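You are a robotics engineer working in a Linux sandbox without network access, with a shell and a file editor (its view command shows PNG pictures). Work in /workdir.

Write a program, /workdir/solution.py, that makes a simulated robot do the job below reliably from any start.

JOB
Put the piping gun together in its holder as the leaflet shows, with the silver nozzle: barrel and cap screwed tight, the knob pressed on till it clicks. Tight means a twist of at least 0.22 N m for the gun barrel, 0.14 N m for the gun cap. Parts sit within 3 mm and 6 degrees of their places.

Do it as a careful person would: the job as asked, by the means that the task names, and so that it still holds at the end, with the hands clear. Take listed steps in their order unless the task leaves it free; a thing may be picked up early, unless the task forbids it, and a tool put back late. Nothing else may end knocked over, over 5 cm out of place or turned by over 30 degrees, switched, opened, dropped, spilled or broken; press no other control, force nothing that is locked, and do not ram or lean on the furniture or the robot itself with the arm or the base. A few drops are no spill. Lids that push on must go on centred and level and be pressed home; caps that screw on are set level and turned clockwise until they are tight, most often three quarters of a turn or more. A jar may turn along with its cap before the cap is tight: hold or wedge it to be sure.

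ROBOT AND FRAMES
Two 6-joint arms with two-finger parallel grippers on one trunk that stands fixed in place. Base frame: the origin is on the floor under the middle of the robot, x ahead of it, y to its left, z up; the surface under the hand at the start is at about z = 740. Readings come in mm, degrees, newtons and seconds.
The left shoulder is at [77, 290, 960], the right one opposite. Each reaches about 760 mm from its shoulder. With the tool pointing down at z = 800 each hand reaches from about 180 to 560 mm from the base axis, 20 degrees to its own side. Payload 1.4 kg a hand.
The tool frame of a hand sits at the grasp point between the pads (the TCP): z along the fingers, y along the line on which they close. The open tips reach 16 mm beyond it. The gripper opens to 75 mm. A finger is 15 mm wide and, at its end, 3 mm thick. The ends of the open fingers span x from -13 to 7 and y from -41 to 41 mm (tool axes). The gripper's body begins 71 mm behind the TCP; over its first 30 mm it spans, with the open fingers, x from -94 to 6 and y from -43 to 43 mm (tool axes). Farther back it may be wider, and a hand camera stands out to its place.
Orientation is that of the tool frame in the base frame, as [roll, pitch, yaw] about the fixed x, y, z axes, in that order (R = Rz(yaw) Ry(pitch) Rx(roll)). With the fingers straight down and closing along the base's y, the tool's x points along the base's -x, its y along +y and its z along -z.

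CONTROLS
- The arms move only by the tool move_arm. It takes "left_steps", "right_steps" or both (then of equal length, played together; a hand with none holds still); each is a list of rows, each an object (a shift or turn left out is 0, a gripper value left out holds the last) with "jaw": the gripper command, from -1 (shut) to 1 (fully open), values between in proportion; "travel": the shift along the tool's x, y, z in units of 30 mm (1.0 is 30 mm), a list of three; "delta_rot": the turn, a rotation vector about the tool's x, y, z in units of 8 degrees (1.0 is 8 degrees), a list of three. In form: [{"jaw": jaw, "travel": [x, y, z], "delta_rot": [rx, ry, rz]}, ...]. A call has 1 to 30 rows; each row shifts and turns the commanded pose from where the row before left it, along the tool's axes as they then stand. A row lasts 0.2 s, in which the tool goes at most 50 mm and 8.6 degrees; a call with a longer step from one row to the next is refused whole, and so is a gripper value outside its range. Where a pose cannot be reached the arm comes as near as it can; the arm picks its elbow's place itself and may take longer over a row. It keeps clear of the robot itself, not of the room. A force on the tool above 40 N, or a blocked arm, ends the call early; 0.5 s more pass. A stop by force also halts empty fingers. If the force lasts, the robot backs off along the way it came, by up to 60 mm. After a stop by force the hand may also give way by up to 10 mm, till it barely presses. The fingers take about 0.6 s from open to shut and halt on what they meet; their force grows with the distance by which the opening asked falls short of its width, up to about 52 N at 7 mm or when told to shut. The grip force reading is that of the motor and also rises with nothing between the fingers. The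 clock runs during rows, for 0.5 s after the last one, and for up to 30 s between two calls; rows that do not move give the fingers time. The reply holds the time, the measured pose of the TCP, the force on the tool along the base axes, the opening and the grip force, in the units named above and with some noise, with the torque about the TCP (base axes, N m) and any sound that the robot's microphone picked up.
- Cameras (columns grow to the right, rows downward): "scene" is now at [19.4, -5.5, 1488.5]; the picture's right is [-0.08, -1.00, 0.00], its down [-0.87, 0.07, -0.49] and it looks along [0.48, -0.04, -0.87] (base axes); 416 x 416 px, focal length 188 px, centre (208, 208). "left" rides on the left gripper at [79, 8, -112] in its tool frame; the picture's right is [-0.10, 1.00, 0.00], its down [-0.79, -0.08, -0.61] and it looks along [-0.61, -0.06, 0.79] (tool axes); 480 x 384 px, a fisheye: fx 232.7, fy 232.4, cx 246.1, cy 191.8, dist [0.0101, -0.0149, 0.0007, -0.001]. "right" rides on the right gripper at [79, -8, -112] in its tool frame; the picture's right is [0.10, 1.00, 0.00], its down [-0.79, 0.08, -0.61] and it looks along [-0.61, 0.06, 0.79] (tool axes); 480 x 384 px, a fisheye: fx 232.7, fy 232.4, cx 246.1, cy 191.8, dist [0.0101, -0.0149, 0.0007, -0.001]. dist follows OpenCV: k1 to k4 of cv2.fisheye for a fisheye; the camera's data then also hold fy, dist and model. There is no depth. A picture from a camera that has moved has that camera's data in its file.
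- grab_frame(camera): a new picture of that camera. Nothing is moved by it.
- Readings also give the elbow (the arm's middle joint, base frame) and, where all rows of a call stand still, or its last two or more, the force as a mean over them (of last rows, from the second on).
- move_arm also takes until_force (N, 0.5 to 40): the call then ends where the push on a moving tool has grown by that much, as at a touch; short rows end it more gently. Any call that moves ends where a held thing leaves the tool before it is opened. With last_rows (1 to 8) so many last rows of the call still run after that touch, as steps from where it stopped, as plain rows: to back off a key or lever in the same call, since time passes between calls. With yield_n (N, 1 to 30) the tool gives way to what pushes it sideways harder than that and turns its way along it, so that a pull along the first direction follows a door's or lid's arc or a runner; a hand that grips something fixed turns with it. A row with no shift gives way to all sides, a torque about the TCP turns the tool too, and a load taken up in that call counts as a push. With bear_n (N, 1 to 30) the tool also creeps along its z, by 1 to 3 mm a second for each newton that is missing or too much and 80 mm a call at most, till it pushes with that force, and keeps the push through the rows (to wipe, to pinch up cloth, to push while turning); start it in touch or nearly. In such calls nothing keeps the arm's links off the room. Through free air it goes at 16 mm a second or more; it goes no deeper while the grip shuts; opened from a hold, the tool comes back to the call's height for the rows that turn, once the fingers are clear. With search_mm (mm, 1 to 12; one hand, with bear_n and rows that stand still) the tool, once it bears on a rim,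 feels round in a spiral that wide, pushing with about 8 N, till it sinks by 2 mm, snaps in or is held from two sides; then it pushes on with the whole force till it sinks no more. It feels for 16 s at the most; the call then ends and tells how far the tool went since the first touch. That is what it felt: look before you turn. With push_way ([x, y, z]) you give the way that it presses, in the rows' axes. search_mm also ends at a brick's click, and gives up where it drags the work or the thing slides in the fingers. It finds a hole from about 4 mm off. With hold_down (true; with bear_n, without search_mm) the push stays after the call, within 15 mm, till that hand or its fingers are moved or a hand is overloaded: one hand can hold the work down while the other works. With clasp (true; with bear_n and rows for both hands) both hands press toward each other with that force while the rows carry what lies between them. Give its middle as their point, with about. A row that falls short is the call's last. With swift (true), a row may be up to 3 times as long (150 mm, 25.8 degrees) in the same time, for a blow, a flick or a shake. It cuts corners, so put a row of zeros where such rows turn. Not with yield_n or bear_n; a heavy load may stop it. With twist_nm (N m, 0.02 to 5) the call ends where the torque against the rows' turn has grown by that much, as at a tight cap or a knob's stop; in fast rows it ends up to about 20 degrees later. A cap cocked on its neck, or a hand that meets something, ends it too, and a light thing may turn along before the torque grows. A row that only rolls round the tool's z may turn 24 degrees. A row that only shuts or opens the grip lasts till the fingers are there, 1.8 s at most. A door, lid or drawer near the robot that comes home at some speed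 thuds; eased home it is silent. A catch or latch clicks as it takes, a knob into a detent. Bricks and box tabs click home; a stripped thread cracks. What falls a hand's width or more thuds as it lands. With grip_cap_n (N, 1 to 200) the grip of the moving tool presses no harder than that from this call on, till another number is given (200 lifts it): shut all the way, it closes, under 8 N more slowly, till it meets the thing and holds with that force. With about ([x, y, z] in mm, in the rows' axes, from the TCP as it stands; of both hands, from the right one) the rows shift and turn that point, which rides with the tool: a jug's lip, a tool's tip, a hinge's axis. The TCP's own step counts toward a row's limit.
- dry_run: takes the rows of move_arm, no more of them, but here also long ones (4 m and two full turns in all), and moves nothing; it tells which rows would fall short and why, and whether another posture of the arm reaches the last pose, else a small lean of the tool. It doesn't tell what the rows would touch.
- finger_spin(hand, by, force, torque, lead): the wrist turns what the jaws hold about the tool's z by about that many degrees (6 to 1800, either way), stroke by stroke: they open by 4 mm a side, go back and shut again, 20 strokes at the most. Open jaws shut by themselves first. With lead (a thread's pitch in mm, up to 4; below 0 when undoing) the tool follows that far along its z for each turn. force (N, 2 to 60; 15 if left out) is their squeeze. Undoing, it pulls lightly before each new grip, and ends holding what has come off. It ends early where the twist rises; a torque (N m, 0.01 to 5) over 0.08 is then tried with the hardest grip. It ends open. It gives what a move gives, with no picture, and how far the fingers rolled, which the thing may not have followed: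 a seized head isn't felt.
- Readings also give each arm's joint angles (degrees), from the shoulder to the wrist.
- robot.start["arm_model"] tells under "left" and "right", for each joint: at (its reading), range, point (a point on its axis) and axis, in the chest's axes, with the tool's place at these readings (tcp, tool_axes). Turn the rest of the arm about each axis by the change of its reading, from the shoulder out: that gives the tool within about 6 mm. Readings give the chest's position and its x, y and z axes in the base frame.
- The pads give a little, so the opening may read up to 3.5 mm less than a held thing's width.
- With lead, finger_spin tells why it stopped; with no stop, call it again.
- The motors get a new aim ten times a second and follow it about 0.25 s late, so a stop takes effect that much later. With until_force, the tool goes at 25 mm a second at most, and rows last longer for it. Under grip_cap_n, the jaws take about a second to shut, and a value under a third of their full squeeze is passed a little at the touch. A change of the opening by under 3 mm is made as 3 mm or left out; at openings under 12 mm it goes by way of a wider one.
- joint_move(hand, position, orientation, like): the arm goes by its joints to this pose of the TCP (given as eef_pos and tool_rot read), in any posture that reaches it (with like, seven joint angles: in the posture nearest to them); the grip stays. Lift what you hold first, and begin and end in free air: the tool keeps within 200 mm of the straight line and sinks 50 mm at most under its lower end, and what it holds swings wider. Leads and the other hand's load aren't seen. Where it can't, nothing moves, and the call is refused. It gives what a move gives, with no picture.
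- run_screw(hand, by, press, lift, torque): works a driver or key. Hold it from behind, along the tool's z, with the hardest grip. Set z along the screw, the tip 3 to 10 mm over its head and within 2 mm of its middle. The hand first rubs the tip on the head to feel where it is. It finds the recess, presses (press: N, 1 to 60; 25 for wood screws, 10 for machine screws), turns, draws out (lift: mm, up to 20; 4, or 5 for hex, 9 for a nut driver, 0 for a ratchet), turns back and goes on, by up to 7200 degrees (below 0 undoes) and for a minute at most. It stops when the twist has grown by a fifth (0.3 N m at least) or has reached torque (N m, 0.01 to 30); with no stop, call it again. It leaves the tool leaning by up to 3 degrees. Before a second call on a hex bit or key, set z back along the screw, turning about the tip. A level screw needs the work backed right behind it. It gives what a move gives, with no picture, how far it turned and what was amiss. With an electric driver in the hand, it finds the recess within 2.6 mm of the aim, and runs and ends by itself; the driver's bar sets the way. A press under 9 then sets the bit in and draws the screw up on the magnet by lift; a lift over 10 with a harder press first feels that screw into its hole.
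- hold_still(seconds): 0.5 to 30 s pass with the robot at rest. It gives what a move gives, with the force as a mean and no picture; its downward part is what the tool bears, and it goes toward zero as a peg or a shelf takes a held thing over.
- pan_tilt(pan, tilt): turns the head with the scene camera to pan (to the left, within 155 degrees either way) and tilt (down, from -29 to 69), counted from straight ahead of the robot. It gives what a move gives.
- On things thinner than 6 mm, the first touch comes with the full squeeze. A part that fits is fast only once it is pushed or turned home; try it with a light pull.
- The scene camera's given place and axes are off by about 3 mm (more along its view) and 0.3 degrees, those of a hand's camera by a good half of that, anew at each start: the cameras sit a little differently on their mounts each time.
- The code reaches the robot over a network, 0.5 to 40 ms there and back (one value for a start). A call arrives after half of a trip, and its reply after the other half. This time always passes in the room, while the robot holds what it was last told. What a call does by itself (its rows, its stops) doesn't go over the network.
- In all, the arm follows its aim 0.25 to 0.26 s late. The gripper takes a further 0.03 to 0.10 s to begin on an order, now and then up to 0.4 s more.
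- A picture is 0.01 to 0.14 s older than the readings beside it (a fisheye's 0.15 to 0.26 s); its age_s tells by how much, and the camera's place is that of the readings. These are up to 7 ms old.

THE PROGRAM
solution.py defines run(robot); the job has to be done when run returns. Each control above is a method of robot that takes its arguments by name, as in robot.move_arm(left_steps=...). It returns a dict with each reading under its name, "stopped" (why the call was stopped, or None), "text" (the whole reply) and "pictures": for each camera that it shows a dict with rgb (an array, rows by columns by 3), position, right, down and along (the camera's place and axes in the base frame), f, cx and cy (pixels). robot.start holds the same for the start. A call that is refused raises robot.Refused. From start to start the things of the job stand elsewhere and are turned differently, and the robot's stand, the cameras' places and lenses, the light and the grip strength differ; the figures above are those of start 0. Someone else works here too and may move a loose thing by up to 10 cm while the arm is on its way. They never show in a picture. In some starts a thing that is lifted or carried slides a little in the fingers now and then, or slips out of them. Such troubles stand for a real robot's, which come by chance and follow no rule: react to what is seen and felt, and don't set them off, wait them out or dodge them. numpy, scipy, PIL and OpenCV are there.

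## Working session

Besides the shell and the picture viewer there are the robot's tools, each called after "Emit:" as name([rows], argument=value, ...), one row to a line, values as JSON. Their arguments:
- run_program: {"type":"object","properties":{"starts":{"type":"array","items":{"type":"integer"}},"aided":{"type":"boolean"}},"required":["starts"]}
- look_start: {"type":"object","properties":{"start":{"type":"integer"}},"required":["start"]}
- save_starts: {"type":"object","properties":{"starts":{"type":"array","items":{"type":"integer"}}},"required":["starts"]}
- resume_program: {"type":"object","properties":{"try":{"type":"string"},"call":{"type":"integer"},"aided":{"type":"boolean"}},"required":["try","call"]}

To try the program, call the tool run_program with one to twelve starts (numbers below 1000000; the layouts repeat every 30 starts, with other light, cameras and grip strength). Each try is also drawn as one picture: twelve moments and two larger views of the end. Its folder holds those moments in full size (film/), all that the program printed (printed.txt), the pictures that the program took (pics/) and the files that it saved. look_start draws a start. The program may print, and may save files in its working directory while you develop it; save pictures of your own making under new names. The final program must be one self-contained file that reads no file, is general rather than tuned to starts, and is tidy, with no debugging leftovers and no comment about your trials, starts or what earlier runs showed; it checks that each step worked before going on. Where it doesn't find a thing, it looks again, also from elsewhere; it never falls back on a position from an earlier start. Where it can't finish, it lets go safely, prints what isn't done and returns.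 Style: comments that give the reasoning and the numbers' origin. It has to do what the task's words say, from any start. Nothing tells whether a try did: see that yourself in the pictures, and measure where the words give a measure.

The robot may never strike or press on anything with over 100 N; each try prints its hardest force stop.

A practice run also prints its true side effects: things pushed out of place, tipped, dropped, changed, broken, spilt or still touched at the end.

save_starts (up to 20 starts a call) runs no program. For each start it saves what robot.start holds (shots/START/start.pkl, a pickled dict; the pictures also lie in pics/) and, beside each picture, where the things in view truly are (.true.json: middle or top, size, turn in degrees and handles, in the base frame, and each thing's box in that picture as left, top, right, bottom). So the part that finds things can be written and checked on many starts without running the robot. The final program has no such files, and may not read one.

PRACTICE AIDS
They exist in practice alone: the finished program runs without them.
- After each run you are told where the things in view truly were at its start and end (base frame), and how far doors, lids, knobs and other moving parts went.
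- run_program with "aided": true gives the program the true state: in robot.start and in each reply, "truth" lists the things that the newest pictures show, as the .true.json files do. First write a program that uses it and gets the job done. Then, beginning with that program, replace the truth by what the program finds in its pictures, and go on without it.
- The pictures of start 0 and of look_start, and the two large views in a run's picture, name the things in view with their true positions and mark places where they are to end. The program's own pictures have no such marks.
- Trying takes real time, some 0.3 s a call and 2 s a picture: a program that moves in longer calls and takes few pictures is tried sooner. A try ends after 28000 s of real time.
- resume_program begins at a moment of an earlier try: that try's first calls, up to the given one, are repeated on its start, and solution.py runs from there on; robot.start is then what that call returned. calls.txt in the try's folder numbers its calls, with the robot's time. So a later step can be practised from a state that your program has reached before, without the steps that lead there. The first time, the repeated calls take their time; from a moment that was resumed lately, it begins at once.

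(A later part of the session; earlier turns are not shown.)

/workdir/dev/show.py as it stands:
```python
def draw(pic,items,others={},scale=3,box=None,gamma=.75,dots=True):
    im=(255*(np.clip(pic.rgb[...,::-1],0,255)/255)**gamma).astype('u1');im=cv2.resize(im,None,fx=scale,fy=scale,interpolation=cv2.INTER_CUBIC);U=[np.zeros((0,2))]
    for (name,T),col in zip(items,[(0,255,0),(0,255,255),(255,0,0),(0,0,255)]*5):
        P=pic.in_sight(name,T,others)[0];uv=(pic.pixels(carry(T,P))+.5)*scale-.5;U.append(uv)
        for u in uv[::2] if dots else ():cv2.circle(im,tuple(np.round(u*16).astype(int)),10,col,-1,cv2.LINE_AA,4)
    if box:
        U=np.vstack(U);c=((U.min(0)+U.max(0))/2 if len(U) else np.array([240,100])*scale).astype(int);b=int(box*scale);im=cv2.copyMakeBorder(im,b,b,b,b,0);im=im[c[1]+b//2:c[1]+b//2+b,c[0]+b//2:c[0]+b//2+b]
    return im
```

View /workdir/v/a.png

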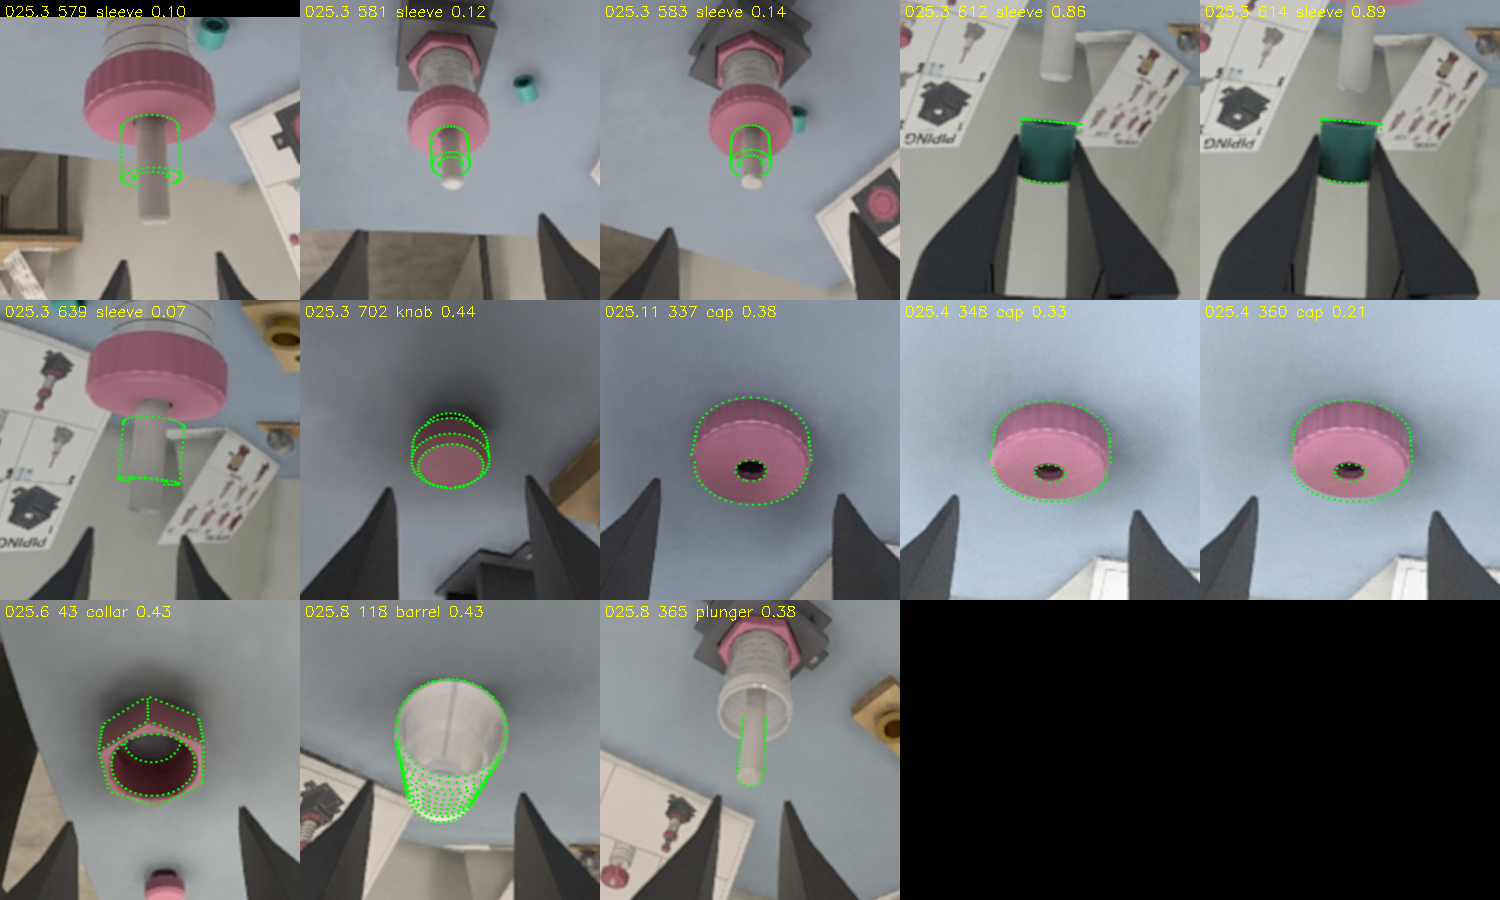

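```bash
cd /workdir; wc -l src/*.py dev/*.py; cat build.sh; cat src/00* src/10_geometry.py src/20_kinematics.py src/30_shapes.py
```

```text
   114 src/10_geometry.py
    64 src/20_kinematics.py
   146 src/30_shapes.py
   176 src/40_camera.py
   260 src/50_arm.py
   178 src/60_survey.py
   144 src/70_bench.py
   632 src/80_job.py
    11 src/90_run.py
    30 dev/ba0.py
    20 dev/cal1.py
    10 dev/cal2.py
    24 dev/cal3.py
    37 dev/cal4.py
    19 dev/cal5.py
    11 dev/cal6.py
    29 dev/cal7.py
    27 dev/cal8.py
    73 dev/core0.py
    35 dev/e1.py
    33 dev/e2.py
    22 dev/e3.py
    23 dev/fing.py
    15 dev/fits.py
   103 dev/hooks.py
  1722 dev/lib.py
    17 dev/mont.py
     4 dev/off.py
    24 dev/offjob.py
    14 dev/plot.py
    10 dev/scenes.py
     8 dev/show.py
     9 dev/steps.py
    11 dev/t7.py
    15 dev/t_dbg.py
    24 dev/t_feas.py
    12 dev/t_route.py
    41 dev/t_self.py
    27 dev/t_self2.py
     9 dev/t_self3.py
    18 dev/t_survey.py
    15 dev/t_sv2.py
   212 dev/vis0.py
  4428 total
#!/bin/bash
# usage: build.sh [exp file | final]
cd /workdir
cat src/[1-8]*.py dev/show.py > dev/lib.py
if [ "$1" = final ]; then cat src/*.py > solution.py
elif [ -n "$1" ]; then cat src/[0-8]*.py $1 dev/show.py dev/hooks.py > solution.py
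else cat src/*.py dev/show.py dev/hooks.py > solution.py; fi
python -c "import solution"
from dataclasses import dataclass
from functools import cache, cached_property
from itertools import product

import cv2
import numpy as np
from scipy import ndimage
from scipy.sparse import csgraph
from scipy.spatial.transform import Rotation

X, Y, Z = np.eye(3)


# ---------------------------------------------------------------- rigid motions

def norm(v):
    return np.linalg.norm(v, axis=-1)


def unit(v):
    v = np.asarray(v, float)
    return v / (norm(v)[..., None] + 1e-12)


def wrap(angle, period=360):
    return (angle + period / 2) % period - period / 2


def ramp(value, low, high):
    return np.clip((value - low) / (high - low), 0, 1)


def shift(*p):
    """Pure translation(s), given as a vector or as x, y, z."""
    p = np.asarray(p[0] if len(p) == 1 else p, float)
    T = np.tile(np.eye(4), p.shape[:-1] + (1, 1))
    T[..., :3, 3] = p
    return T


def turn(axis, angle):
    """Rotation(s) about the coordinate axis 0, 1 or 2."""
    a = np.radians(angle)
    T = np.tile(np.eye(4), np.shape(a) + (1, 1))
    i, j = (axis + 1) % 3, (axis + 2) % 3
    T[..., i, i] = T[..., j, j] = np.cos(a)
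    T[..., j, i], T[..., i, j] = np.sin(a), -np.sin(a)
    return T


def frame(R, p=(0, 0, 0)):
    T = np.eye(4)
    T[:3, :3], T[:3, 3] = R, p
    return T


def inverse(T):
    out = np.array(T)
    out[..., :3, :3] = np.swapaxes(T[..., :3, :3], -1, -2)
    out[..., :3, 3] = -(T[..., :3, :3] * T[..., :3, 3:]).sum(-2)
    return out


def carry(T, points):
    """Points, given in the frame(s) T, in the outer frame."""
    points = np.asarray(points, float)
    if T.ndim > 2 and points.ndim > 1:
        return points @ np.swapaxes(T[..., :3, :3], -1, -2) + T[..., None, :3, 3]
    return (points @ T[:3, :3].T if T.ndim == 2 else T[..., :3, :3] @ points) + T[..., :3, 3]


def motion(x):
    """The motion with the shift x[:3] and the rotation vector x[3:]."""
    return frame(cv2.Rodrigues(np.radians(np.asarray(x[3:], float)))[0], x[:3])


def amounts(T):
    """The inverse of motion()."""
    return np.r_[T[:3, 3], Rotation.from_matrix(T[:3, :3]).as_rotvec(degrees=True)]


def adjoint(T):
    """Takes a small motion from the frame T into the outer frame."""
    A = np.zeros((6, 6))
    A[:3, :3] = A[3:, 3:] = T[:3, :3]
    A[:3, 3:] = np.radians(np.cross(T[:3, 3], T[:3, :3].T).T)
    return A


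def swing(a, b):
    """The least rotation that takes the direction a to the direction b."""
    c = np.cross(a, b)
    return motion(np.r_[0, 0, 0, unit(c) * np.degrees(np.arctan2(norm(c), np.dot(a, b)))])


def angle_between(a, b):
    return np.degrees(np.arccos(np.clip((unit(a) * unit(b)).sum(-1), -1, 1)))


def heading(v):
    return np.degrees(np.arctan2(v[..., 1], v[..., 0]))


def spread(*deviations):
    return np.diag(np.square(np.array(deviations, float)))


def ranked(options):
    """Options (merit, ...), the best first."""
    return sorted(options, key=lambda option: -option[0])


def best(options):
    return ranked(options)[0]


# ---------------------------------------------------------------- kinematics
# Lengths and ranges are those of robot.start["arm_model"]; its third joint is locked and left out.

SIDE = {"left": 1, "right": -1}
SHOULDER = np.array([60., 300., 960.])
OUTSET, UPPER_ARM, FOREARM, WRIST, HAND = 20, 264, (245, 0, 60), 74, (-44, 0, -166.3)
LOWEST = np.array([-148, -88, 25, -88, 2, -118.])    # elbow: 25, short of the stretched arm at 14
HIGHEST = np.array([173, 118, 175, 88, 178, 118.])
DOWN = turn(1, 180)                                  # tool with its fingers down, closing along y


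def links(side, q):
    """The frames behind the six joints, and the tool's frame."""
    q = np.moveaxis(np.asarray(q, float), -1, 0)
    steps = (shift(SHOULDER * [1, side, 1]) @ turn(2, -side * q[0]),
             shift(OUTSET, 0, 0) @ turn(1, q[1]),
             shift(0, 0, UPPER_ARM) @ turn(1, q[2] - 90),
             shift(FOREARM) @ turn(1, q[3] - 90),
             shift(0, 0, -WRIST) @ turn(0, side * (q[4] - 90)),
             turn(2, side * q[5]),
             shift(HAND) @ DOWN)
    frames = [steps[0]]
    for step in steps[1:]:
        frames.append(frames[-1] @ step)
    return frames


def forward(side, q):
    return links(side, q)[-1]


def jacobian(side, q, point):
    """Shift of the point (mm) and turn of the tool (degrees) for one degree of each joint."""
    frames = links(side, q)[:6]
    axes = np.stack([F[..., :3, k] * s for F, k, s in
                     zip(frames, (2, 1, 1, 1, 0, 2), (-side, 1, 1, 1, side, side))], -1)
    levers = np.stack([point - F[..., :3, 3] for F in frames], -1)
    return np.concatenate([np.radians(np.cross(axes, levers, axis=-2)), axes], -2)


def joint_angles(side, T):
    """Joint angles for the tool pose(s) T, elbow up; NaN where the arm is too short."""
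    T = T @ DOWN @ shift(-np.array(HAND))
    w = T[..., :3, 3] - SHOULDER * [1, side, 1]
    azimuth = heading(w)
    R = turn(2, -azimuth) @ T
    pitch = np.arctan2(R[..., 0, 2], R[..., 2, 2])
    x = np.hypot(w[..., 0], w[..., 1]) + WRIST * np.sin(pitch) - OUTSET
    z = w[..., 2] + WRIST * np.cos(pitch)
    a, b, c = UPPER_ARM, norm(FOREARM), np.hypot(x, z)
    with np.errstate(invalid="ignore"):
        lean = 90 - np.degrees(np.arctan2(z, x) + np.arccos((a * a + c * c - b * b) / (2 * a * c)))
        elbow = 180 - np.degrees(np.arccos((a * a + b * b - c * c) / (2 * a * b))
                                 - np.arctan2(FOREARM[2], FOREARM[0]))
    return np.stack([-side * azimuth, lean, elbow, wrap(np.degrees(pitch) + 180 - lean - elbow),
                     90 - side * np.degrees(np.arcsin(np.clip(R[..., 1, 2], -1, 1))),
                     side * np.degrees(np.arctan2(R[..., 1, 0], R[..., 1, 1]))], -1)


def joint_room(q):
    """Degrees left to the nearest joint limit."""
    return np.nan_to_num(np.minimum(q - LOWEST, HIGHEST - q).min(-1), nan=-99)


# ---------------------------------------------------------------- shapes of the things

class Shape:
    """What a camera sees of a thing (its edges), what it hides, and the room that it takes.

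    lines: (from, to[, facing]); rings: (radius, z[, 1 or -1 if only its near or far half shows]);
    stripes: dark rings painted on the side; flanks: (r0, z0, r1, z1), outlines of a cone;
    inside: tells which points lie in the material; blocks: (centre, half size, is round).
    """

    def __init__(self, inside, blocks, lines=(), rings=(), stripes=(), flanks=(), pitch=1.5):
        self.inside, self.blocks, self.flanks, self.pitch = inside, blocks, flanks, pitch
        rows = []
        for a, b, *facing in lines:
            a, b = np.array(a, float), np.array(b, float)
            for t in self.stations(norm(b - a)):
                rows.append([*(a + t * (b - a)), *unit(b - a), *(facing or [(0, 0, 0)])[0], 0])
        for dark, group in enumerate((rings, stripes)):
            for r, z, *half in group:
                for a in np.linspace(0, 2 * np.pi, int(2 * np.pi * r / pitch), endpoint=False):
                    out = np.array([np.cos(a), np.sin(a), 0])
                    rows.append([*(r * out + z * Z), *np.cross(Z, out), *out * sum(half), dark])
        self.rows = np.array(rows)

    def stations(self, length):
        return np.linspace(0, 1, max(2, int(length / self.pitch)) + 2)[1:-1]

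    def edges(self, eye):
        """Points, directions and stripe marks of the edges that face the eye."""
        rows = [self.rows[((eye - self.rows[:, :3]) * self.rows[:, 6:9]).sum(1) >= 0]]
        for r0, z0, r1, z1 in self.flanks:
            c = (r0 + (r1 - r0) * (eye[2] - z0) / (z1 - z0)) / (np.hypot(*eye[:2]) + 1e-9)
            for sign in (-1, 1) if abs(c) < 1 else ():
                a = np.arctan2(eye[1], eye[0]) + sign * np.arccos(c)
                out = np.array([np.cos(a), np.sin(a), 0])
                low, high = r0 * out + z0 * Z, r1 * out + z1 * Z
                rows.append([[*(low + t * (high - low)), *unit(high - low), 0, 0, 0, 0]
                             for t in self.stations(z1 - z0)])
        rows = np.vstack(rows)
        return rows[:, :3], rows[:, 3:6], rows[:, 9] > 0


def turned(profile, blocks, trim=None, **edges):
    """A round part from its (r, z) section; blocks are (radius, z from, z to)."""
    # The section is drawn at 4 cells a mm and shrunk by 0.5 mm, so an edge does not hide itself.
    grid = np.zeros((600, 140), np.uint8)
    cv2.fillPoly(grid, [np.round((np.array(profile) + [0, 2]) * 64).astype(np.int32)], 1, shift=4)
    grid = cv2.erode(grid, np.ones((5, 5), np.uint8), borderType=cv2.BORDER_REPLICATE) > 0

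    def inside(P):
        i = np.clip((P[..., 2] * 4 + 8.5).astype(int), 0, 599)
        j = np.minimum((np.hypot(P[..., 0], P[..., 1]) * 4 + .5).astype(int), 139)
        return grid[i, j] & trim(P) if trim else grid[i, j]

    return Shape(inside, [((0, 0, (a + b) / 2), (r, r, (b - a) / 2), True) for r, a, b in blocks],
                 **edges)


def rectangle(x, y):
    return np.array([(x, y), (-x, y), (-x, -y), (x, -y)])


def hexagon(across):
    a = np.radians(np.arange(0, 360, 60))
    return across / np.sqrt(3) * np.c_[np.cos(a), np.sin(a)]


def across_flats(P):
    x, y = np.abs(P[..., 0]), np.abs(P[..., 1])
    return np.maximum(2 * y, np.sqrt(3) * x + y)


def loop(corners, z):
    return [((*a, z), (*b, z)) for a, b in zip(corners, np.roll(corners, 1, 0))]


def posts(corners, z0, z1):
    return [((*a, z0), (*a, z1)) for a in corners]


def holder_shape():
    """A foot plate with two ears, two walls, and a top plate with a six-sided pocket and a hole."""
    def inside(P):
        x, y, z = np.abs(P[..., 0]), np.abs(P[..., 1]), P[..., 2]
        top = ((np.maximum(x, y) < 35.5) & (z > 43.4) & (z < 57.2) & (np.hypot(x, y) > 16.2)
               & ((z < 48.3) | (across_flats(P) > 51 + 2 * np.maximum(0, z - 55.1))))
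        walls = (x < 33.2) & (y > 27.8) & (y < 34.2) & (z < 44)
        return top | walls | (z < 3.2) & ((x < 39.2) & (y < 44.2) | (x < 11.7) & (y < 66.5))

    lines = (loop(rectangle(36, 36), 57.7) + posts(rectangle(36, 36), 42.9, 57.7)
             + loop(hexagon(53.9), 57.7) + loop(hexagon(50), 55.6)
             + posts(rectangle(33.7, 34.7), 3.7, 42.9) + posts(rectangle(33.7, 27.3), 3.7, 42.9))
    for s in (-1, 1):
        lines.append(((36 * s, -36, 42.9), (36 * s, 36, 42.9)))
        # Of a thin plate's two edges only the one that borders on the table is sharp.
        for a, b, out, thick in (((39.8 * s, -44.8), (39.8 * s, 44.8), s * X, 3.7),
                                 ((12.2, 44.8 * s), (39.8, 44.8 * s), s * Y, 3.7),
                                 ((-12.2, 44.8 * s), (-39.8, 44.8 * s), s * Y, 3.7),
                                 ((-12.2, 67 * s), (12.2, 67 * s), s * Y, 3),
                                 ((12.2, 44.8 * s), (12.2, 67 * s), X, 3),
                                 ((-12.2, 44.8 * s), (-12.2, 67 * s), -X, 3)):
            lines += [((*a, 0), (*b, 0), out), ((*a, thick), (*b, thick), -out)]
    return Shape(inside, [((0, 0, 29), (36, 36, 28.7), False), ((0, 0, 2), (40, 45, 2), False),
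                          ((0, 0, 3), (12, 67, 4), False)],
                 lines, rings=[(15.7, 48.7), (15.7, 42.9)], pitch=2)


# Sizes in mm, from edge fits to the hand cameras' pictures. A part's z runs up its axis from its
# lower end, as it sits in the finished gun.
SHAPES = {
    "holder": holder_shape(),
    "collar": turned(
        [(15, 0), (30, 0), (30, 22), (20.6, 22), (20.6, 4), (15, 4)], [(27, 0, 22)],
        trim=lambda P: across_flats(P) < 48,
        lines=loop(hexagon(49), 0) + loop(hexagon(49), 22) + posts(hexagon(49), 0, 22),
        rings=[(20.9, 22, 1), (20.5, 21.4, -1), (15, 4, 1), (15, 0, -1)]),
    "nozzle": turned(
        [(4.6, 0), (6.1, 0), (14.2, 31.1), (19.5, 31.1), (19.5, 32.8), (12.3, 32.8)],
        [(8, 0, 10), (11, 10, 20), (14, 20, 31), (19.5, 31, 33)],
        rings=[(19.5, 32.8), (19.5, 31.1, 1), (12.3, 32.8)], flanks=[(6.1, 0, 14.2, 31.1)]),
    "barrel": turned(
        [(0, 0), (20.1, 0), (20.1, 89.5), (0, 89.5)], [(20, 0, 90)],
        rings=[(19.3, 0, -1), (19.3, 89.5, -1), (20.1, 1.8, 1), (20.1, 19.8), (20.1, 77.5),
               (20.1, 87.3, 1), (13, 0), (18.9, 89.5)],
        stripes=[(20.1, z) for z in (30, 40, 50, 60, 70)], flanks=[(20.1, 1.8, 20.1, 87.3)]),
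    "plunger": turned(
        [(0, 0), (17, 0), (17, 10.7), (6, 10.7), (6, 133.5), (0, 133.5)],
        [(17, 0, 11), (6, 11, 135)],
        rings=[(17, 0), (17, 10.7), (17, 4.7), (17, 8.2), (4.7, 133.5, -1)],
        flanks=[(17, 0, 17, 10.7), (6, 10.7, 6, 133)]),
    "cap": turned(
        [(21, 0), (25.9, 0), (25.9, 16), (23.9, 17.3), (6.5, 17.3), (6.5, 15), (21, 15)],
        [(26, 0, 18)],
        rings=[(25.9, 0), (23.9, 17.3, -1), (6.5, 17.3)], flanks=[(25.9, 0, 25.9, 16)]),
    "sleeve": turned(
        [(6.5, 0), (11.3, 0), (11.3, 21.6), (7, 21.6), (6.5, 20.8)], [(11.5, 0, 22)],
        rings=[(11.3, 0), (11.3, 21.6), (7, 21.6, 1), (6.5, 20.8, -1)],
        flanks=[(11.3, 0, 11.3, 21.6)], pitch=1),
    "knob": turned(
        [(0, 0), (12.3, 0), (12.3, 9.2), (16.9, 9.2), (16.9, 19.1), (14, 22.2), (0, 22.2)],
        [(12.5, 0, 9), (17, 9, 23)],
        rings=[(12.3, 0), (16.9, 9.2), (16.9, 19.1), (14, 22.2)],
        flanks=[(16.9, 9.2, 16.9, 19.1), (12.3, 0, 12.3, 9.2)], pitch=1),
}cat: 'src/00*': No such file or directory
```

```bash
cd /workdir; cat src/40_camera.py
```

```text
# ---------------------------------------------------------------- pictures

# Corners of one finger in the tool's frame, y counted outward from its pad.
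FINGER = np.array([(7, 0, 16), (7, 3, 16), (-2, 0, 16), (-2, 3, 16), (7, 7, -15), (7, 24, -54),
                   (7, 24, -70), (7, 0, -70), (-62, 0, -64), (-62, 24, -64), (-19, 0, -3)], float)
SIGHT_STEPS = np.cumsum(np.linspace(1, 3.5, 60))     # mm along a line of sight, to test what hides
END_FOR_END = shift(0, 0, 90) @ turn(1, 180)         # turns the barrel round where it lies


def camera_pose(data):
    axes = np.c_[data["right"], data["down"], data["along"]]
    return frame(Rotation.from_matrix(axes).as_matrix(), data["position"])


@dataclass
class Fit:
    pose: np.ndarray
    information: np.ndarray      # of a small motion in the thing's own frame
    score: float                 # share of the expected edges that were found, 0 to 1


class Picture:
    def __init__(self, data):
        self.rgb = data["rgb"].astype(np.float32)
        self.pose = camera_pose(data)
        self.dist = data.get("dist")
        self.focal = np.array([data["f"], data.get("fy", data["f"])])
        self.centre = np.array([data["cx"], data["cy"]]) - .5    # counted from pixel centres
        self.usable = np.zeros(self.rgb.shape[:2], np.uint8)
        self.usable[3:-3, 3:-3] = 1
        if self.dist is not None:                                # a fisheye's corners are black
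            v, u = np.indices(self.usable.shape)
            self.usable[np.hypot(u - self.centre[0], v - self.centre[1]) > 238] = 0

    def bent(self, angle):
        # Beyond the lens's field (1.4 rad) the polynomial would fold back into the picture.
        return np.polyval([*self.dist[::-1], 1], np.minimum(angle, 1.4) ** 2)

    def pixels(self, points):
        P = carry(inverse(self.pose), points)
        if self.dist is None:
            return P[..., :2] / np.maximum(P[..., 2:], 1e-6) * self.focal + self.centre
        r = np.hypot(P[..., 0], P[..., 1]) + 1e-9
        angle = np.arctan2(r, P[..., 2])
        return P[..., :2] * (angle * self.bent(angle) / r)[..., None] * self.focal + self.centre

    def rays(self, uv):
        m = (np.asarray(uv, float) - self.centre) / self.focal
        if self.dist is None:
            ahead = np.ones_like(m[..., :1])
        else:
            angle = d = norm(m)[..., None] + 1e-9
            for _ in range(5):
                angle = d / self.bent(angle)
            m, ahead = m / d * np.sin(angle), np.cos(angle)
        return unit(np.concatenate([m, ahead], -1)) @ self.pose[:3, :3].T

    def on_level(self, uv, z):
        """The points at the height z that these pixels show."""
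        d, eye = self.rays(uv), self.pose[:3, 3]
        return eye + d * ((z - eye[2]) / np.minimum(d[..., 2], -1e-3))[..., None]

    def colours(self, uv):
        return cv2.remap(self.rgb, uv.astype(np.float32), None, cv2.INTER_CUBIC,
                         borderMode=cv2.BORDER_REPLICATE)

    @staticmethod
    def lookup(image, uv):
        i = np.clip(np.round(uv).astype(int), 0, np.array(image.shape[1::-1]) - 1)
        return image[i[..., 1], i[..., 0]]

    def hide_fingers(self, tool, width):
        hand = np.zeros_like(self.usable)
        hand[262:] = 1                                           # the gripper's body
        for side in (-1, 1):
            P = (FINGER + Y * width / 2) * [1, side, 1]
            P = np.vstack([(P[:, None] * t + P * (1 - t)).reshape(-1, 3) for t in (.25, .5)])
            outline = cv2.convexHull(np.round(self.pixels(carry(tool, P))).astype(np.int32))
            cv2.fillConvexPoly(hand, outline, 1)
        self.usable[cv2.dilate(hand, np.ones((7, 7), np.uint8)) > 0] = 0

    def in_sight(self, name, pose, others):
        """The edges of a thing that neither it, the fingers nor the others (name: pose) hide."""
        shape, eye = SHAPES[name], carry(inverse(pose), self.pose[:3, 3])
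        P, D, stripe = shape.edges(eye)
        keep = np.flatnonzero(self.lookup(self.usable, self.pixels(carry(pose, P))))
        sight = P[keep, None] + unit(eye - P[keep])[:, None] * SIGHT_STEPS[:, None]
        hidden = shape.inside(sight).any(1)
        for other, place in others.items():
            if other != name and norm(place[:3, 3] - pose[:3, 3]) < 260:
                hidden |= SHAPES[other].inside(carry(inverse(place) @ pose, sight)).any(1)
        keep = keep[~hidden]
        return P[keep], D[keep], stripe[keep]

    def traced(self, pose, P, D):
        """Pixels, directions and normals of edges in the picture."""
        uv = self.pixels(carry(pose, P))
        along = unit(self.pixels(carry(pose, P + .2 * D)) - uv)
        return uv, along, along[..., ::-1] * [1, -1]

    @cached_property
    def grain(self):
        """Each pixel's edge direction as a tensor, faded out under 3 grey levels a pixel (noise)."""
        smooth = cv2.GaussianBlur(self.rgb, (0, 0), 1.2)
        gx, gy = cv2.Sobel(smooth, -1, 1, 0) / 8, cv2.Sobel(smooth, -1, 0, 1) / 8
        G = np.dstack([(gx * gx).mean(-1), (gx * gy).mean(-1), (gy * gy).mean(-1)])
        return G * (self.usable / (G[..., 0] + G[..., 2] + 9))[..., None]

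    def best_of(self, name, poses, others):
        """(Merit, pose) of the one among like poses whose edges lie best along the picture's."""
        middle = poses[len(poses) // 2]
        P, D, stripe = self.in_sight(name, middle, others)
        P, D = P[~stripe], D[~stripe]
        if len(P) < 12:
            return -1, middle
        P, D = P[::len(P) // 120 + 1], D[::len(P) // 120 + 1]
        nx, ny = self.traced(middle, P, D)[2].T
        # Less 0.35 of the edge strength, so that clutter of all directions scores next to nothing.
        merit = (self.lookup(self.grain, self.pixels(carry(poses, P)))
                 * np.c_[nx * nx - .35, 2 * nx * ny, ny * ny - .35]).sum(-1).mean(-1)
        return merit.max(), poses[merit.argmax()]

    def nearest_edges(self, uv, along, normal, stripe, reach):
        """Offset along its normal, and weight, of the edge (or dark line) next to each point."""
        s = np.arange(-reach - 2, reach + 2.01, .5)
        across = uv[:, None] + normal[:, None] * s[:, None]
        c = sum(self.colours(across + k * along[:, None]) for k in (-1, 0, 1)) / 3
        step = np.sqrt(np.square(c[:, 4:-2] - c[:, 2:-4]).mean(-1))
        valley = np.minimum(c[:, 6:], c[:, :-6]).mean(-1) - c[:, 3:-3].mean(-1)
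        strength, s = np.where(stripe[:, None], valley, step), s[4:-4]
        a, b, c = strength[:, :-2], strength[:, 1:-1], strength[:, 2:]
        merit = ((b >= a) & (b > c)) * np.sqrt(np.maximum(b, 0)) * np.exp(-(s / reach) ** 2)
        at = np.arange(len(uv)), merit.argmax(1)
        a, b, c = a[at], b[at], c[at]
        weight = np.clip((b - 3) / 10, 0, 1) * (merit[at] > 0)
        peak = s[at[1]] + .25 * (a - c) / np.minimum(a - 2 * b + c, -1e-6)
        return np.where(weight > 0, peak, 0), weight

    def fit(self, name, guess, doubt, others, start=None, reaches=(6, 4, 3, 2, 2, 1.5)):
        """Moves a thing's edges onto the picture's; doubt is the covariance of the guess."""
        pose, prior = guess if start is None else start, np.linalg.inv(doubt)
        nudges = np.array([motion(x) for x in np.eye(6) * .02])
        for reach in reaches:
            P, D, stripe = self.in_sight(name, pose, others)
            if len(P) < 12:
                return Fit(guess, np.zeros((6, 6)), 0.)
            uv, along, normal = self.traced(pose, P, D)
            offset, weight = self.nearest_edges(uv, along, normal, stripe, reach)
            J = ((self.pixels(carry(pose @ nudges, P)) - uv) * normal).sum(-1).T / .02
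            pull, x = prior @ amounts(inverse(guess) @ pose), np.zeros(6)
            for scale in reach * np.array([1, .6, .4, .3]):      # stray edges count less and less
                w = weight / (1 + ((offset - J @ x) / scale) ** 2) ** 2
                information = J.T * w @ J
                x = np.linalg.solve(information + prior, J.T @ (w * offset) - pull)
            pose = pose @ motion(x)
        return Fit(pose, information, float(np.mean(weight * (np.abs(offset - J @ x) < .8))))

    def hollow(self, pose, inner, outer, z):
        """How much darker a thing's face at z is at one radius than at another, from 0 to 1."""
        rings = np.array([np.c_[hexagon(r * np.sqrt(3)), np.full(6, z)] for r in (inner, outer)])
        a, b = np.log(np.abs(self.colours(self.pixels(carry(pose, rings)))) + 4).mean((1, 2))
        return ramp(b - a, .05, .35)

    def barrel_reversed(self, pose, others):
        """Tells the barrel's ends apart: it has a line 20 mm from its top, none 20 from its foot."""
        found = []
        for end in (pose, pose @ END_FOR_END):
            P, D, stripe = self.in_sight("barrel", end, others)
            last = stripe & (P[:, 2] > 65)
            if last.sum() < 8:
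                return None
            weight = self.nearest_edges(*self.traced(end, P[last], D[last]), stripe[last], 1.5)[1]
            found.append(weight.mean())
        return found[1] > found[0] if abs(found[1] - found[0]) > .2 else None
```

```bash
cd /workdir; cat src/50_arm.py
```

```text
# ---------------------------------------------------------------- one arm

STIFFNESS = np.radians([80, 80, 80, 10, 10, 10])     # N m a degree: torque over lag in a push
# What the motors do not see: give under the hand's weight (degrees a mm of lever), and gear play.
SAG = np.array([0, .11, 0, .44, .6, 0]) / 100
PLAY = np.array([.13, .03, .02, 0, .05, .06])
TRAIL, SOFT = 4., .4                 # a sinking tool trails by 4 mm; each mm more presses with 0.4 N
PINCH = np.array([1., 0., 9.])       # middle of the pads' bearing area, in the tool's frame


def ease(rows):
    """Shares of a move, row by row, that starts and ends gently and tops at 1 / rows a row."""
    count = int(rows * np.pi / 2) + 1
    return (1 - np.cos(np.pi * np.arange(1, count + 1) / count)) / 2


class Trouble(Exception):
    """A step did not work."""


class Calibration:
    """Where the hand truly is for given joint angles: a Kalman filter fed with views of the holder.

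    Its state: the joints' zero errors, their errors that change from posture to posture, the
    shoulder's misplacement and the hand camera's.
    """
    DRIFT = np.array([.05, .04, .04, .08, .08, .06])

    def __init__(self, side, mount):
        self.side, self.mount, self.shoulder = side, mount, shift(SHOULDER * [1, side, 1])
        self.state = np.zeros(24)
        self.state[[1, 16]] = .5, -.8          # the arm's root leans under its weight
        self.doubt = spread(.5, .5, .5, 3, 1, 4, *self.DRIFT, 12, 8, 4, .4, .5, .3,
                            1.5, 1.5, 1.5, .15, .15, .15)

    def allow_for(self, holder, doubt):
        """All is measured from the holder, so an error in its place is one more of the shoulder."""
        A = adjoint(inverse(self.shoulder) @ holder)
        self.doubt[12:18, 12:18] += A @ doubt @ A.T

    def age(self, travel):
        keep = np.ones(24)
        keep[6:12] = np.exp(-travel / 12)      # 12 degrees on, the posture counts as a new one
        self.state *= keep
        self.doubt *= np.outer(keep, keep)
        self.doubt[6:12, 6:12] += spread(*self.DRIFT) * (1 - keep[6] ** 2)

    def root(self):
        return self.shoulder @ motion(self.state[12:18]) @ inverse(self.shoulder)

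    def errors(self, q):
        weight = carry(forward(self.side, q), (-40, 0, -90))     # the hand's centre of mass
        levers = -np.degrees(jacobian(self.side, q, weight)[..., 2, :])
        return self.state[:6] + self.state[6:12] + SAG * levers

    def links(self, q):
        root = self.root()
        return [root @ F for F in links(self.side, q + self.errors(q))]

    def tool(self, q):
        return self.links(q)[-1]

    def angles(self, tool):
        q = joint_angles(self.side, inverse(self.root()) @ tool)
        return q - self.errors(q - self.state[:6])

    def lens(self):
        return self.mount @ motion(self.state[18:])

    def camera(self, q):
        """The camera's pose, and how it shifts and turns, in its own axes, with the state."""
        q = q + self.errors(q)
        T = forward(self.side, q) @ self.lens()
        J = np.kron(np.eye(2), T[:3, :3].T) @ jacobian(self.side, q, T[:3, 3])
        return self.root() @ T, np.hstack([J, J, adjoint(inverse(T) @ self.shoulder), np.eye(6)])

    def camera_doubt(self, q):
        J = self.camera(q)[1]
        return J @ self.doubt @ J.T + spread(.15, .15, .15, .03, .03, .03)

    def learn(self, q, camera, information):
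        noise = np.linalg.inv(information + 1e-4 * np.eye(6)) + spread(.15, .15, .15, .03, .03, .03)
        before = self.state.copy()
        for _ in range(3):
            T, J = self.camera(q)
            gain = self.doubt @ J.T @ np.linalg.inv(J @ self.doubt @ J.T + noise)
            self.state = before + gain @ (amounts(inverse(T) @ camera) + J @ (self.state - before))
        self.doubt -= gain @ J @ self.doubt


class Arm:
    def __init__(self, robot, name):
        self.robot, self.name, self.side = robot, name, SIDE[name]
        self.reply = robot.start
        self.motors = joint_angles(self.side, self.read_pose())
        self.q, self.aim = self.motors.copy(), self.motors.copy()
        self.aim_known = False
        self.model = Calibration(self.side, inverse(self.read_pose())
                                 @ camera_pose(robot.start["pictures"][name]))
        self.holds, self.held = None, None     # the part in the fingers, its pose in the tool's frame

    def reading(self, what):
        return self.reply[f"{self.name}_{what}"]

    def read_pose(self):
        R = Rotation.from_euler("xyz", self.reading("tool_rot"), degrees=True).as_matrix()
        return frame(R, self.reading("eef_pos"))

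    def take_in(self, pose):
        """The pose is read finer than the joints are, so the angles are worked out from it."""
        self.motors = joint_angles(self.side, pose)
        q = np.clip(self.q, self.motors - PLAY, self.motors + PLAY)
        self.model.age(np.abs(q - self.q).max())
        self.q = q

    @property
    def tool(self):
        return self.model.tool(self.q)

    @property
    def width(self):
        return self.reading("width")

    @property
    def load(self):
        """The pose of the held part."""
        return self.tool @ self.held

    def play(self, aims, width=None, **options):
        """Sends joint aims as rows. Rows count from the last aim, so that is kept track of."""
        rows, path = [], [self.aim]
        for aim, w in zip(aims, np.broadcast_to(width, len(aims))):
            x = amounts(inverse(forward(self.side, path[-1])) @ forward(self.side, aim))
            parts = int(max(norm(x[:3]) / 47, norm(x[3:]) / 8.3)) + 1      # a row's limits: 50, 8.6
            for q in np.linspace(path[-1], aim, parts + 1)[1:]:
                x = amounts(inverse(forward(self.side, path[-1])) @ forward(self.side, q))
                rows.append({"travel": list(x[:3] / 30), "delta_rot": list(x[3:] / 8)})
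                if w is not None:
                    rows[-1]["jaw"] = float(np.clip(w / 37.5 - 1, -1, 1))
                path.append(q)
        for first in range(0, len(rows), 30):
            self.reply = self.robot.move_arm(**{f"{self.name}_steps": rows[first:first + 30]}, **options)
            self.take_in(self.read_pose())
            self.aim = path[min(first + 30, len(rows))]
            stop = self.reply["stopped"] or next((key for key in self.reply if "out of reach" in key), None)
            if stop:
                self.aim, self.aim_known = self.motors.copy(), False
                raise Trouble(stop)

    def anchor(self):
        """In free air: sets the aim outright, at the start and after a stop has shifted it."""
        if not self.aim_known:
            self.aim = self.motors.copy()
            self.reply = self.robot.joint_move(
                hand=self.name, position=self.reading("eef_pos"),
                orientation=self.reading("tool_rot"), like=self.reading("joint angles"))
            self.take_in(self.read_pose())
            self.aim_known = True

    def glide(self, stops, speed=45, width=None):
        """Goes through joint postures, easing in and out of each; speed in mm (or 1/5.5 degree) a row."""
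        aims = [self.aim]
        for stop in stops:
            T = forward(self.side, np.linspace(aims[-1], stop, 9))
            steps = np.array([amounts(step) for step in inverse(T[:-1]) @ T[1:]])
            size = 8 * max(norm(steps[:, :3]).max(), 5.5 * norm(steps[:, 3:]).max())
            aims += list(aims[-1] + np.outer(ease(size / speed), stop - aims[-1]))
        self.play(aims[1:] + aims[-1:], width)

    def follow(self, tools, lead=0, **options):
        """One row for each pose; lead is added to the joints' aims."""
        path = self.model.angles(tools)
        if joint_room(path).min() < -1:
            raise Trouble("the way is out of the arm's reach")
        self.play(path + lead, **options)

    def slide(self, tool, speed=20, **options):
        """Goes straight to a pose near by."""
        here = self.tool
        x = amounts(inverse(here) @ tool)
        shares = ease(max(norm(x[:3]), 5.5 * norm(x[3:])) / speed)
        self.follow(np.array([here @ motion(x * s) for s in shares]),
                    np.outer(1 - shares, self.aim - self.q), **options)

    def push(self, way, rows=1):
        """Shifts the aim, and so keeps the lead that it has over the tool."""
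        self.follow(shift(np.linspace(0, way, rows + 1)[1:]) @ self.model.tool(self.aim))

    def miss(self, tool, point):
        """By how much a point of the tool falls short of where that pose would have it."""
        return carry(tool, point) - carry(self.tool, point)

    def lead(self, point):
        return self.miss(self.model.tool(self.aim), point)

    def settle(self, tool, point=PINCH, within=.7, height=1., tries=8):
        """Friction leaves the tool 1 mm aside and 4 mm off in height; this adds the miss to the aim."""
        for _ in range(tries):
            miss = self.miss(tool, point)
            if norm(miss[:2]) < within and abs(miss[2]) < height:
                break
            self.push(miss * (.7, .7, .9))

    def give(self, force, point, torque=(0, 0, 0)):
        """The joint offsets with which the soft arm exerts a force (N) and a torque (N m)."""
        J = jacobian(self.side, self.q, carry(forward(self.side, self.q), point))
        return (np.degrees(J[:3].T @ force) / 1000 + J[3:].T @ torque) / STIFFNESS

    def sink(self, tool, point, creep, force):
        """Goes down toward a pose until the tool bears with that force; tells the height left.

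        While more than creep is left, it takes small steps and steers the point.
        """
        trim = self.lead(point) * (1, 1, 0)
        level = self.lead(point)[2] - self.miss(tool, point)[2]
        while True:
            miss = self.miss(tool, point)
            gap, push = -miss[2], SOFT * (-miss[2] - level - TRAIL)
            if push >= force or gap < -12:
                return gap
            if gap > creep or norm(miss[:2]) > 1.5:
                trim += miss * (.5, .5, 0)
            touches = push > .6
            step = 3.5 if touches else 1.5 if gap > creep else np.clip(gap - 3, 2.5, 14)
            level -= step
            # An aim far beyond a touch would also push sideways; that part of it goes in as a force.
            ahead = min(gap - level, TRAIL + (0 if touches else step))
            heights = gap - ahead + (0 if touches else np.linspace(step, 0, int(step / 5) + 2)[1:])
            self.follow(shift(trim + np.outer(heights, Z)) @ tool,
                        self.give(-Z * SOFT * (gap - level - ahead), point))

    def rub(self, radius):
        """Circles twice while it keeps pushing, so that a part on a rim finds its way in."""
        angles = np.linspace(0, 4 * np.pi, 17)
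        ways = np.c_[np.cos(angles), np.sin(angles), 0 * angles] * radius
        self.follow(shift(np.vstack([ways, 0 * Z])) @ self.model.tool(self.aim))

    def relax(self):
        self.play(np.linspace(self.aim, self.q, 3 + int(norm(self.lead(PINCH)) / 20))[1:])

    def rise(self, height):
        """Straight up, as far as the arm reaches."""
        tools = shift(np.outer(np.linspace(height, 0, 6), Z)) @ self.tool
        self.slide(tools[np.argmax(joint_room(self.model.angles(tools)) > 0)])

    def close(self, squeeze):
        self.play([self.aim] * 6, 0, grip_cap_n=squeeze)

    def open(self, width):
        self.relax()
        self.play([self.aim] * 3, width, grip_cap_n=200)

    def look(self):
        picture = Picture(self.robot.grab_frame(camera=self.name)["pictures"][self.name])
        self.take_in(picture.pose @ inverse(self.model.mount))
        picture.pose = self.model.camera(self.q)[0]
        picture.hide_fingers(picture.pose @ inverse(self.model.mount), self.width)
        return picture
```

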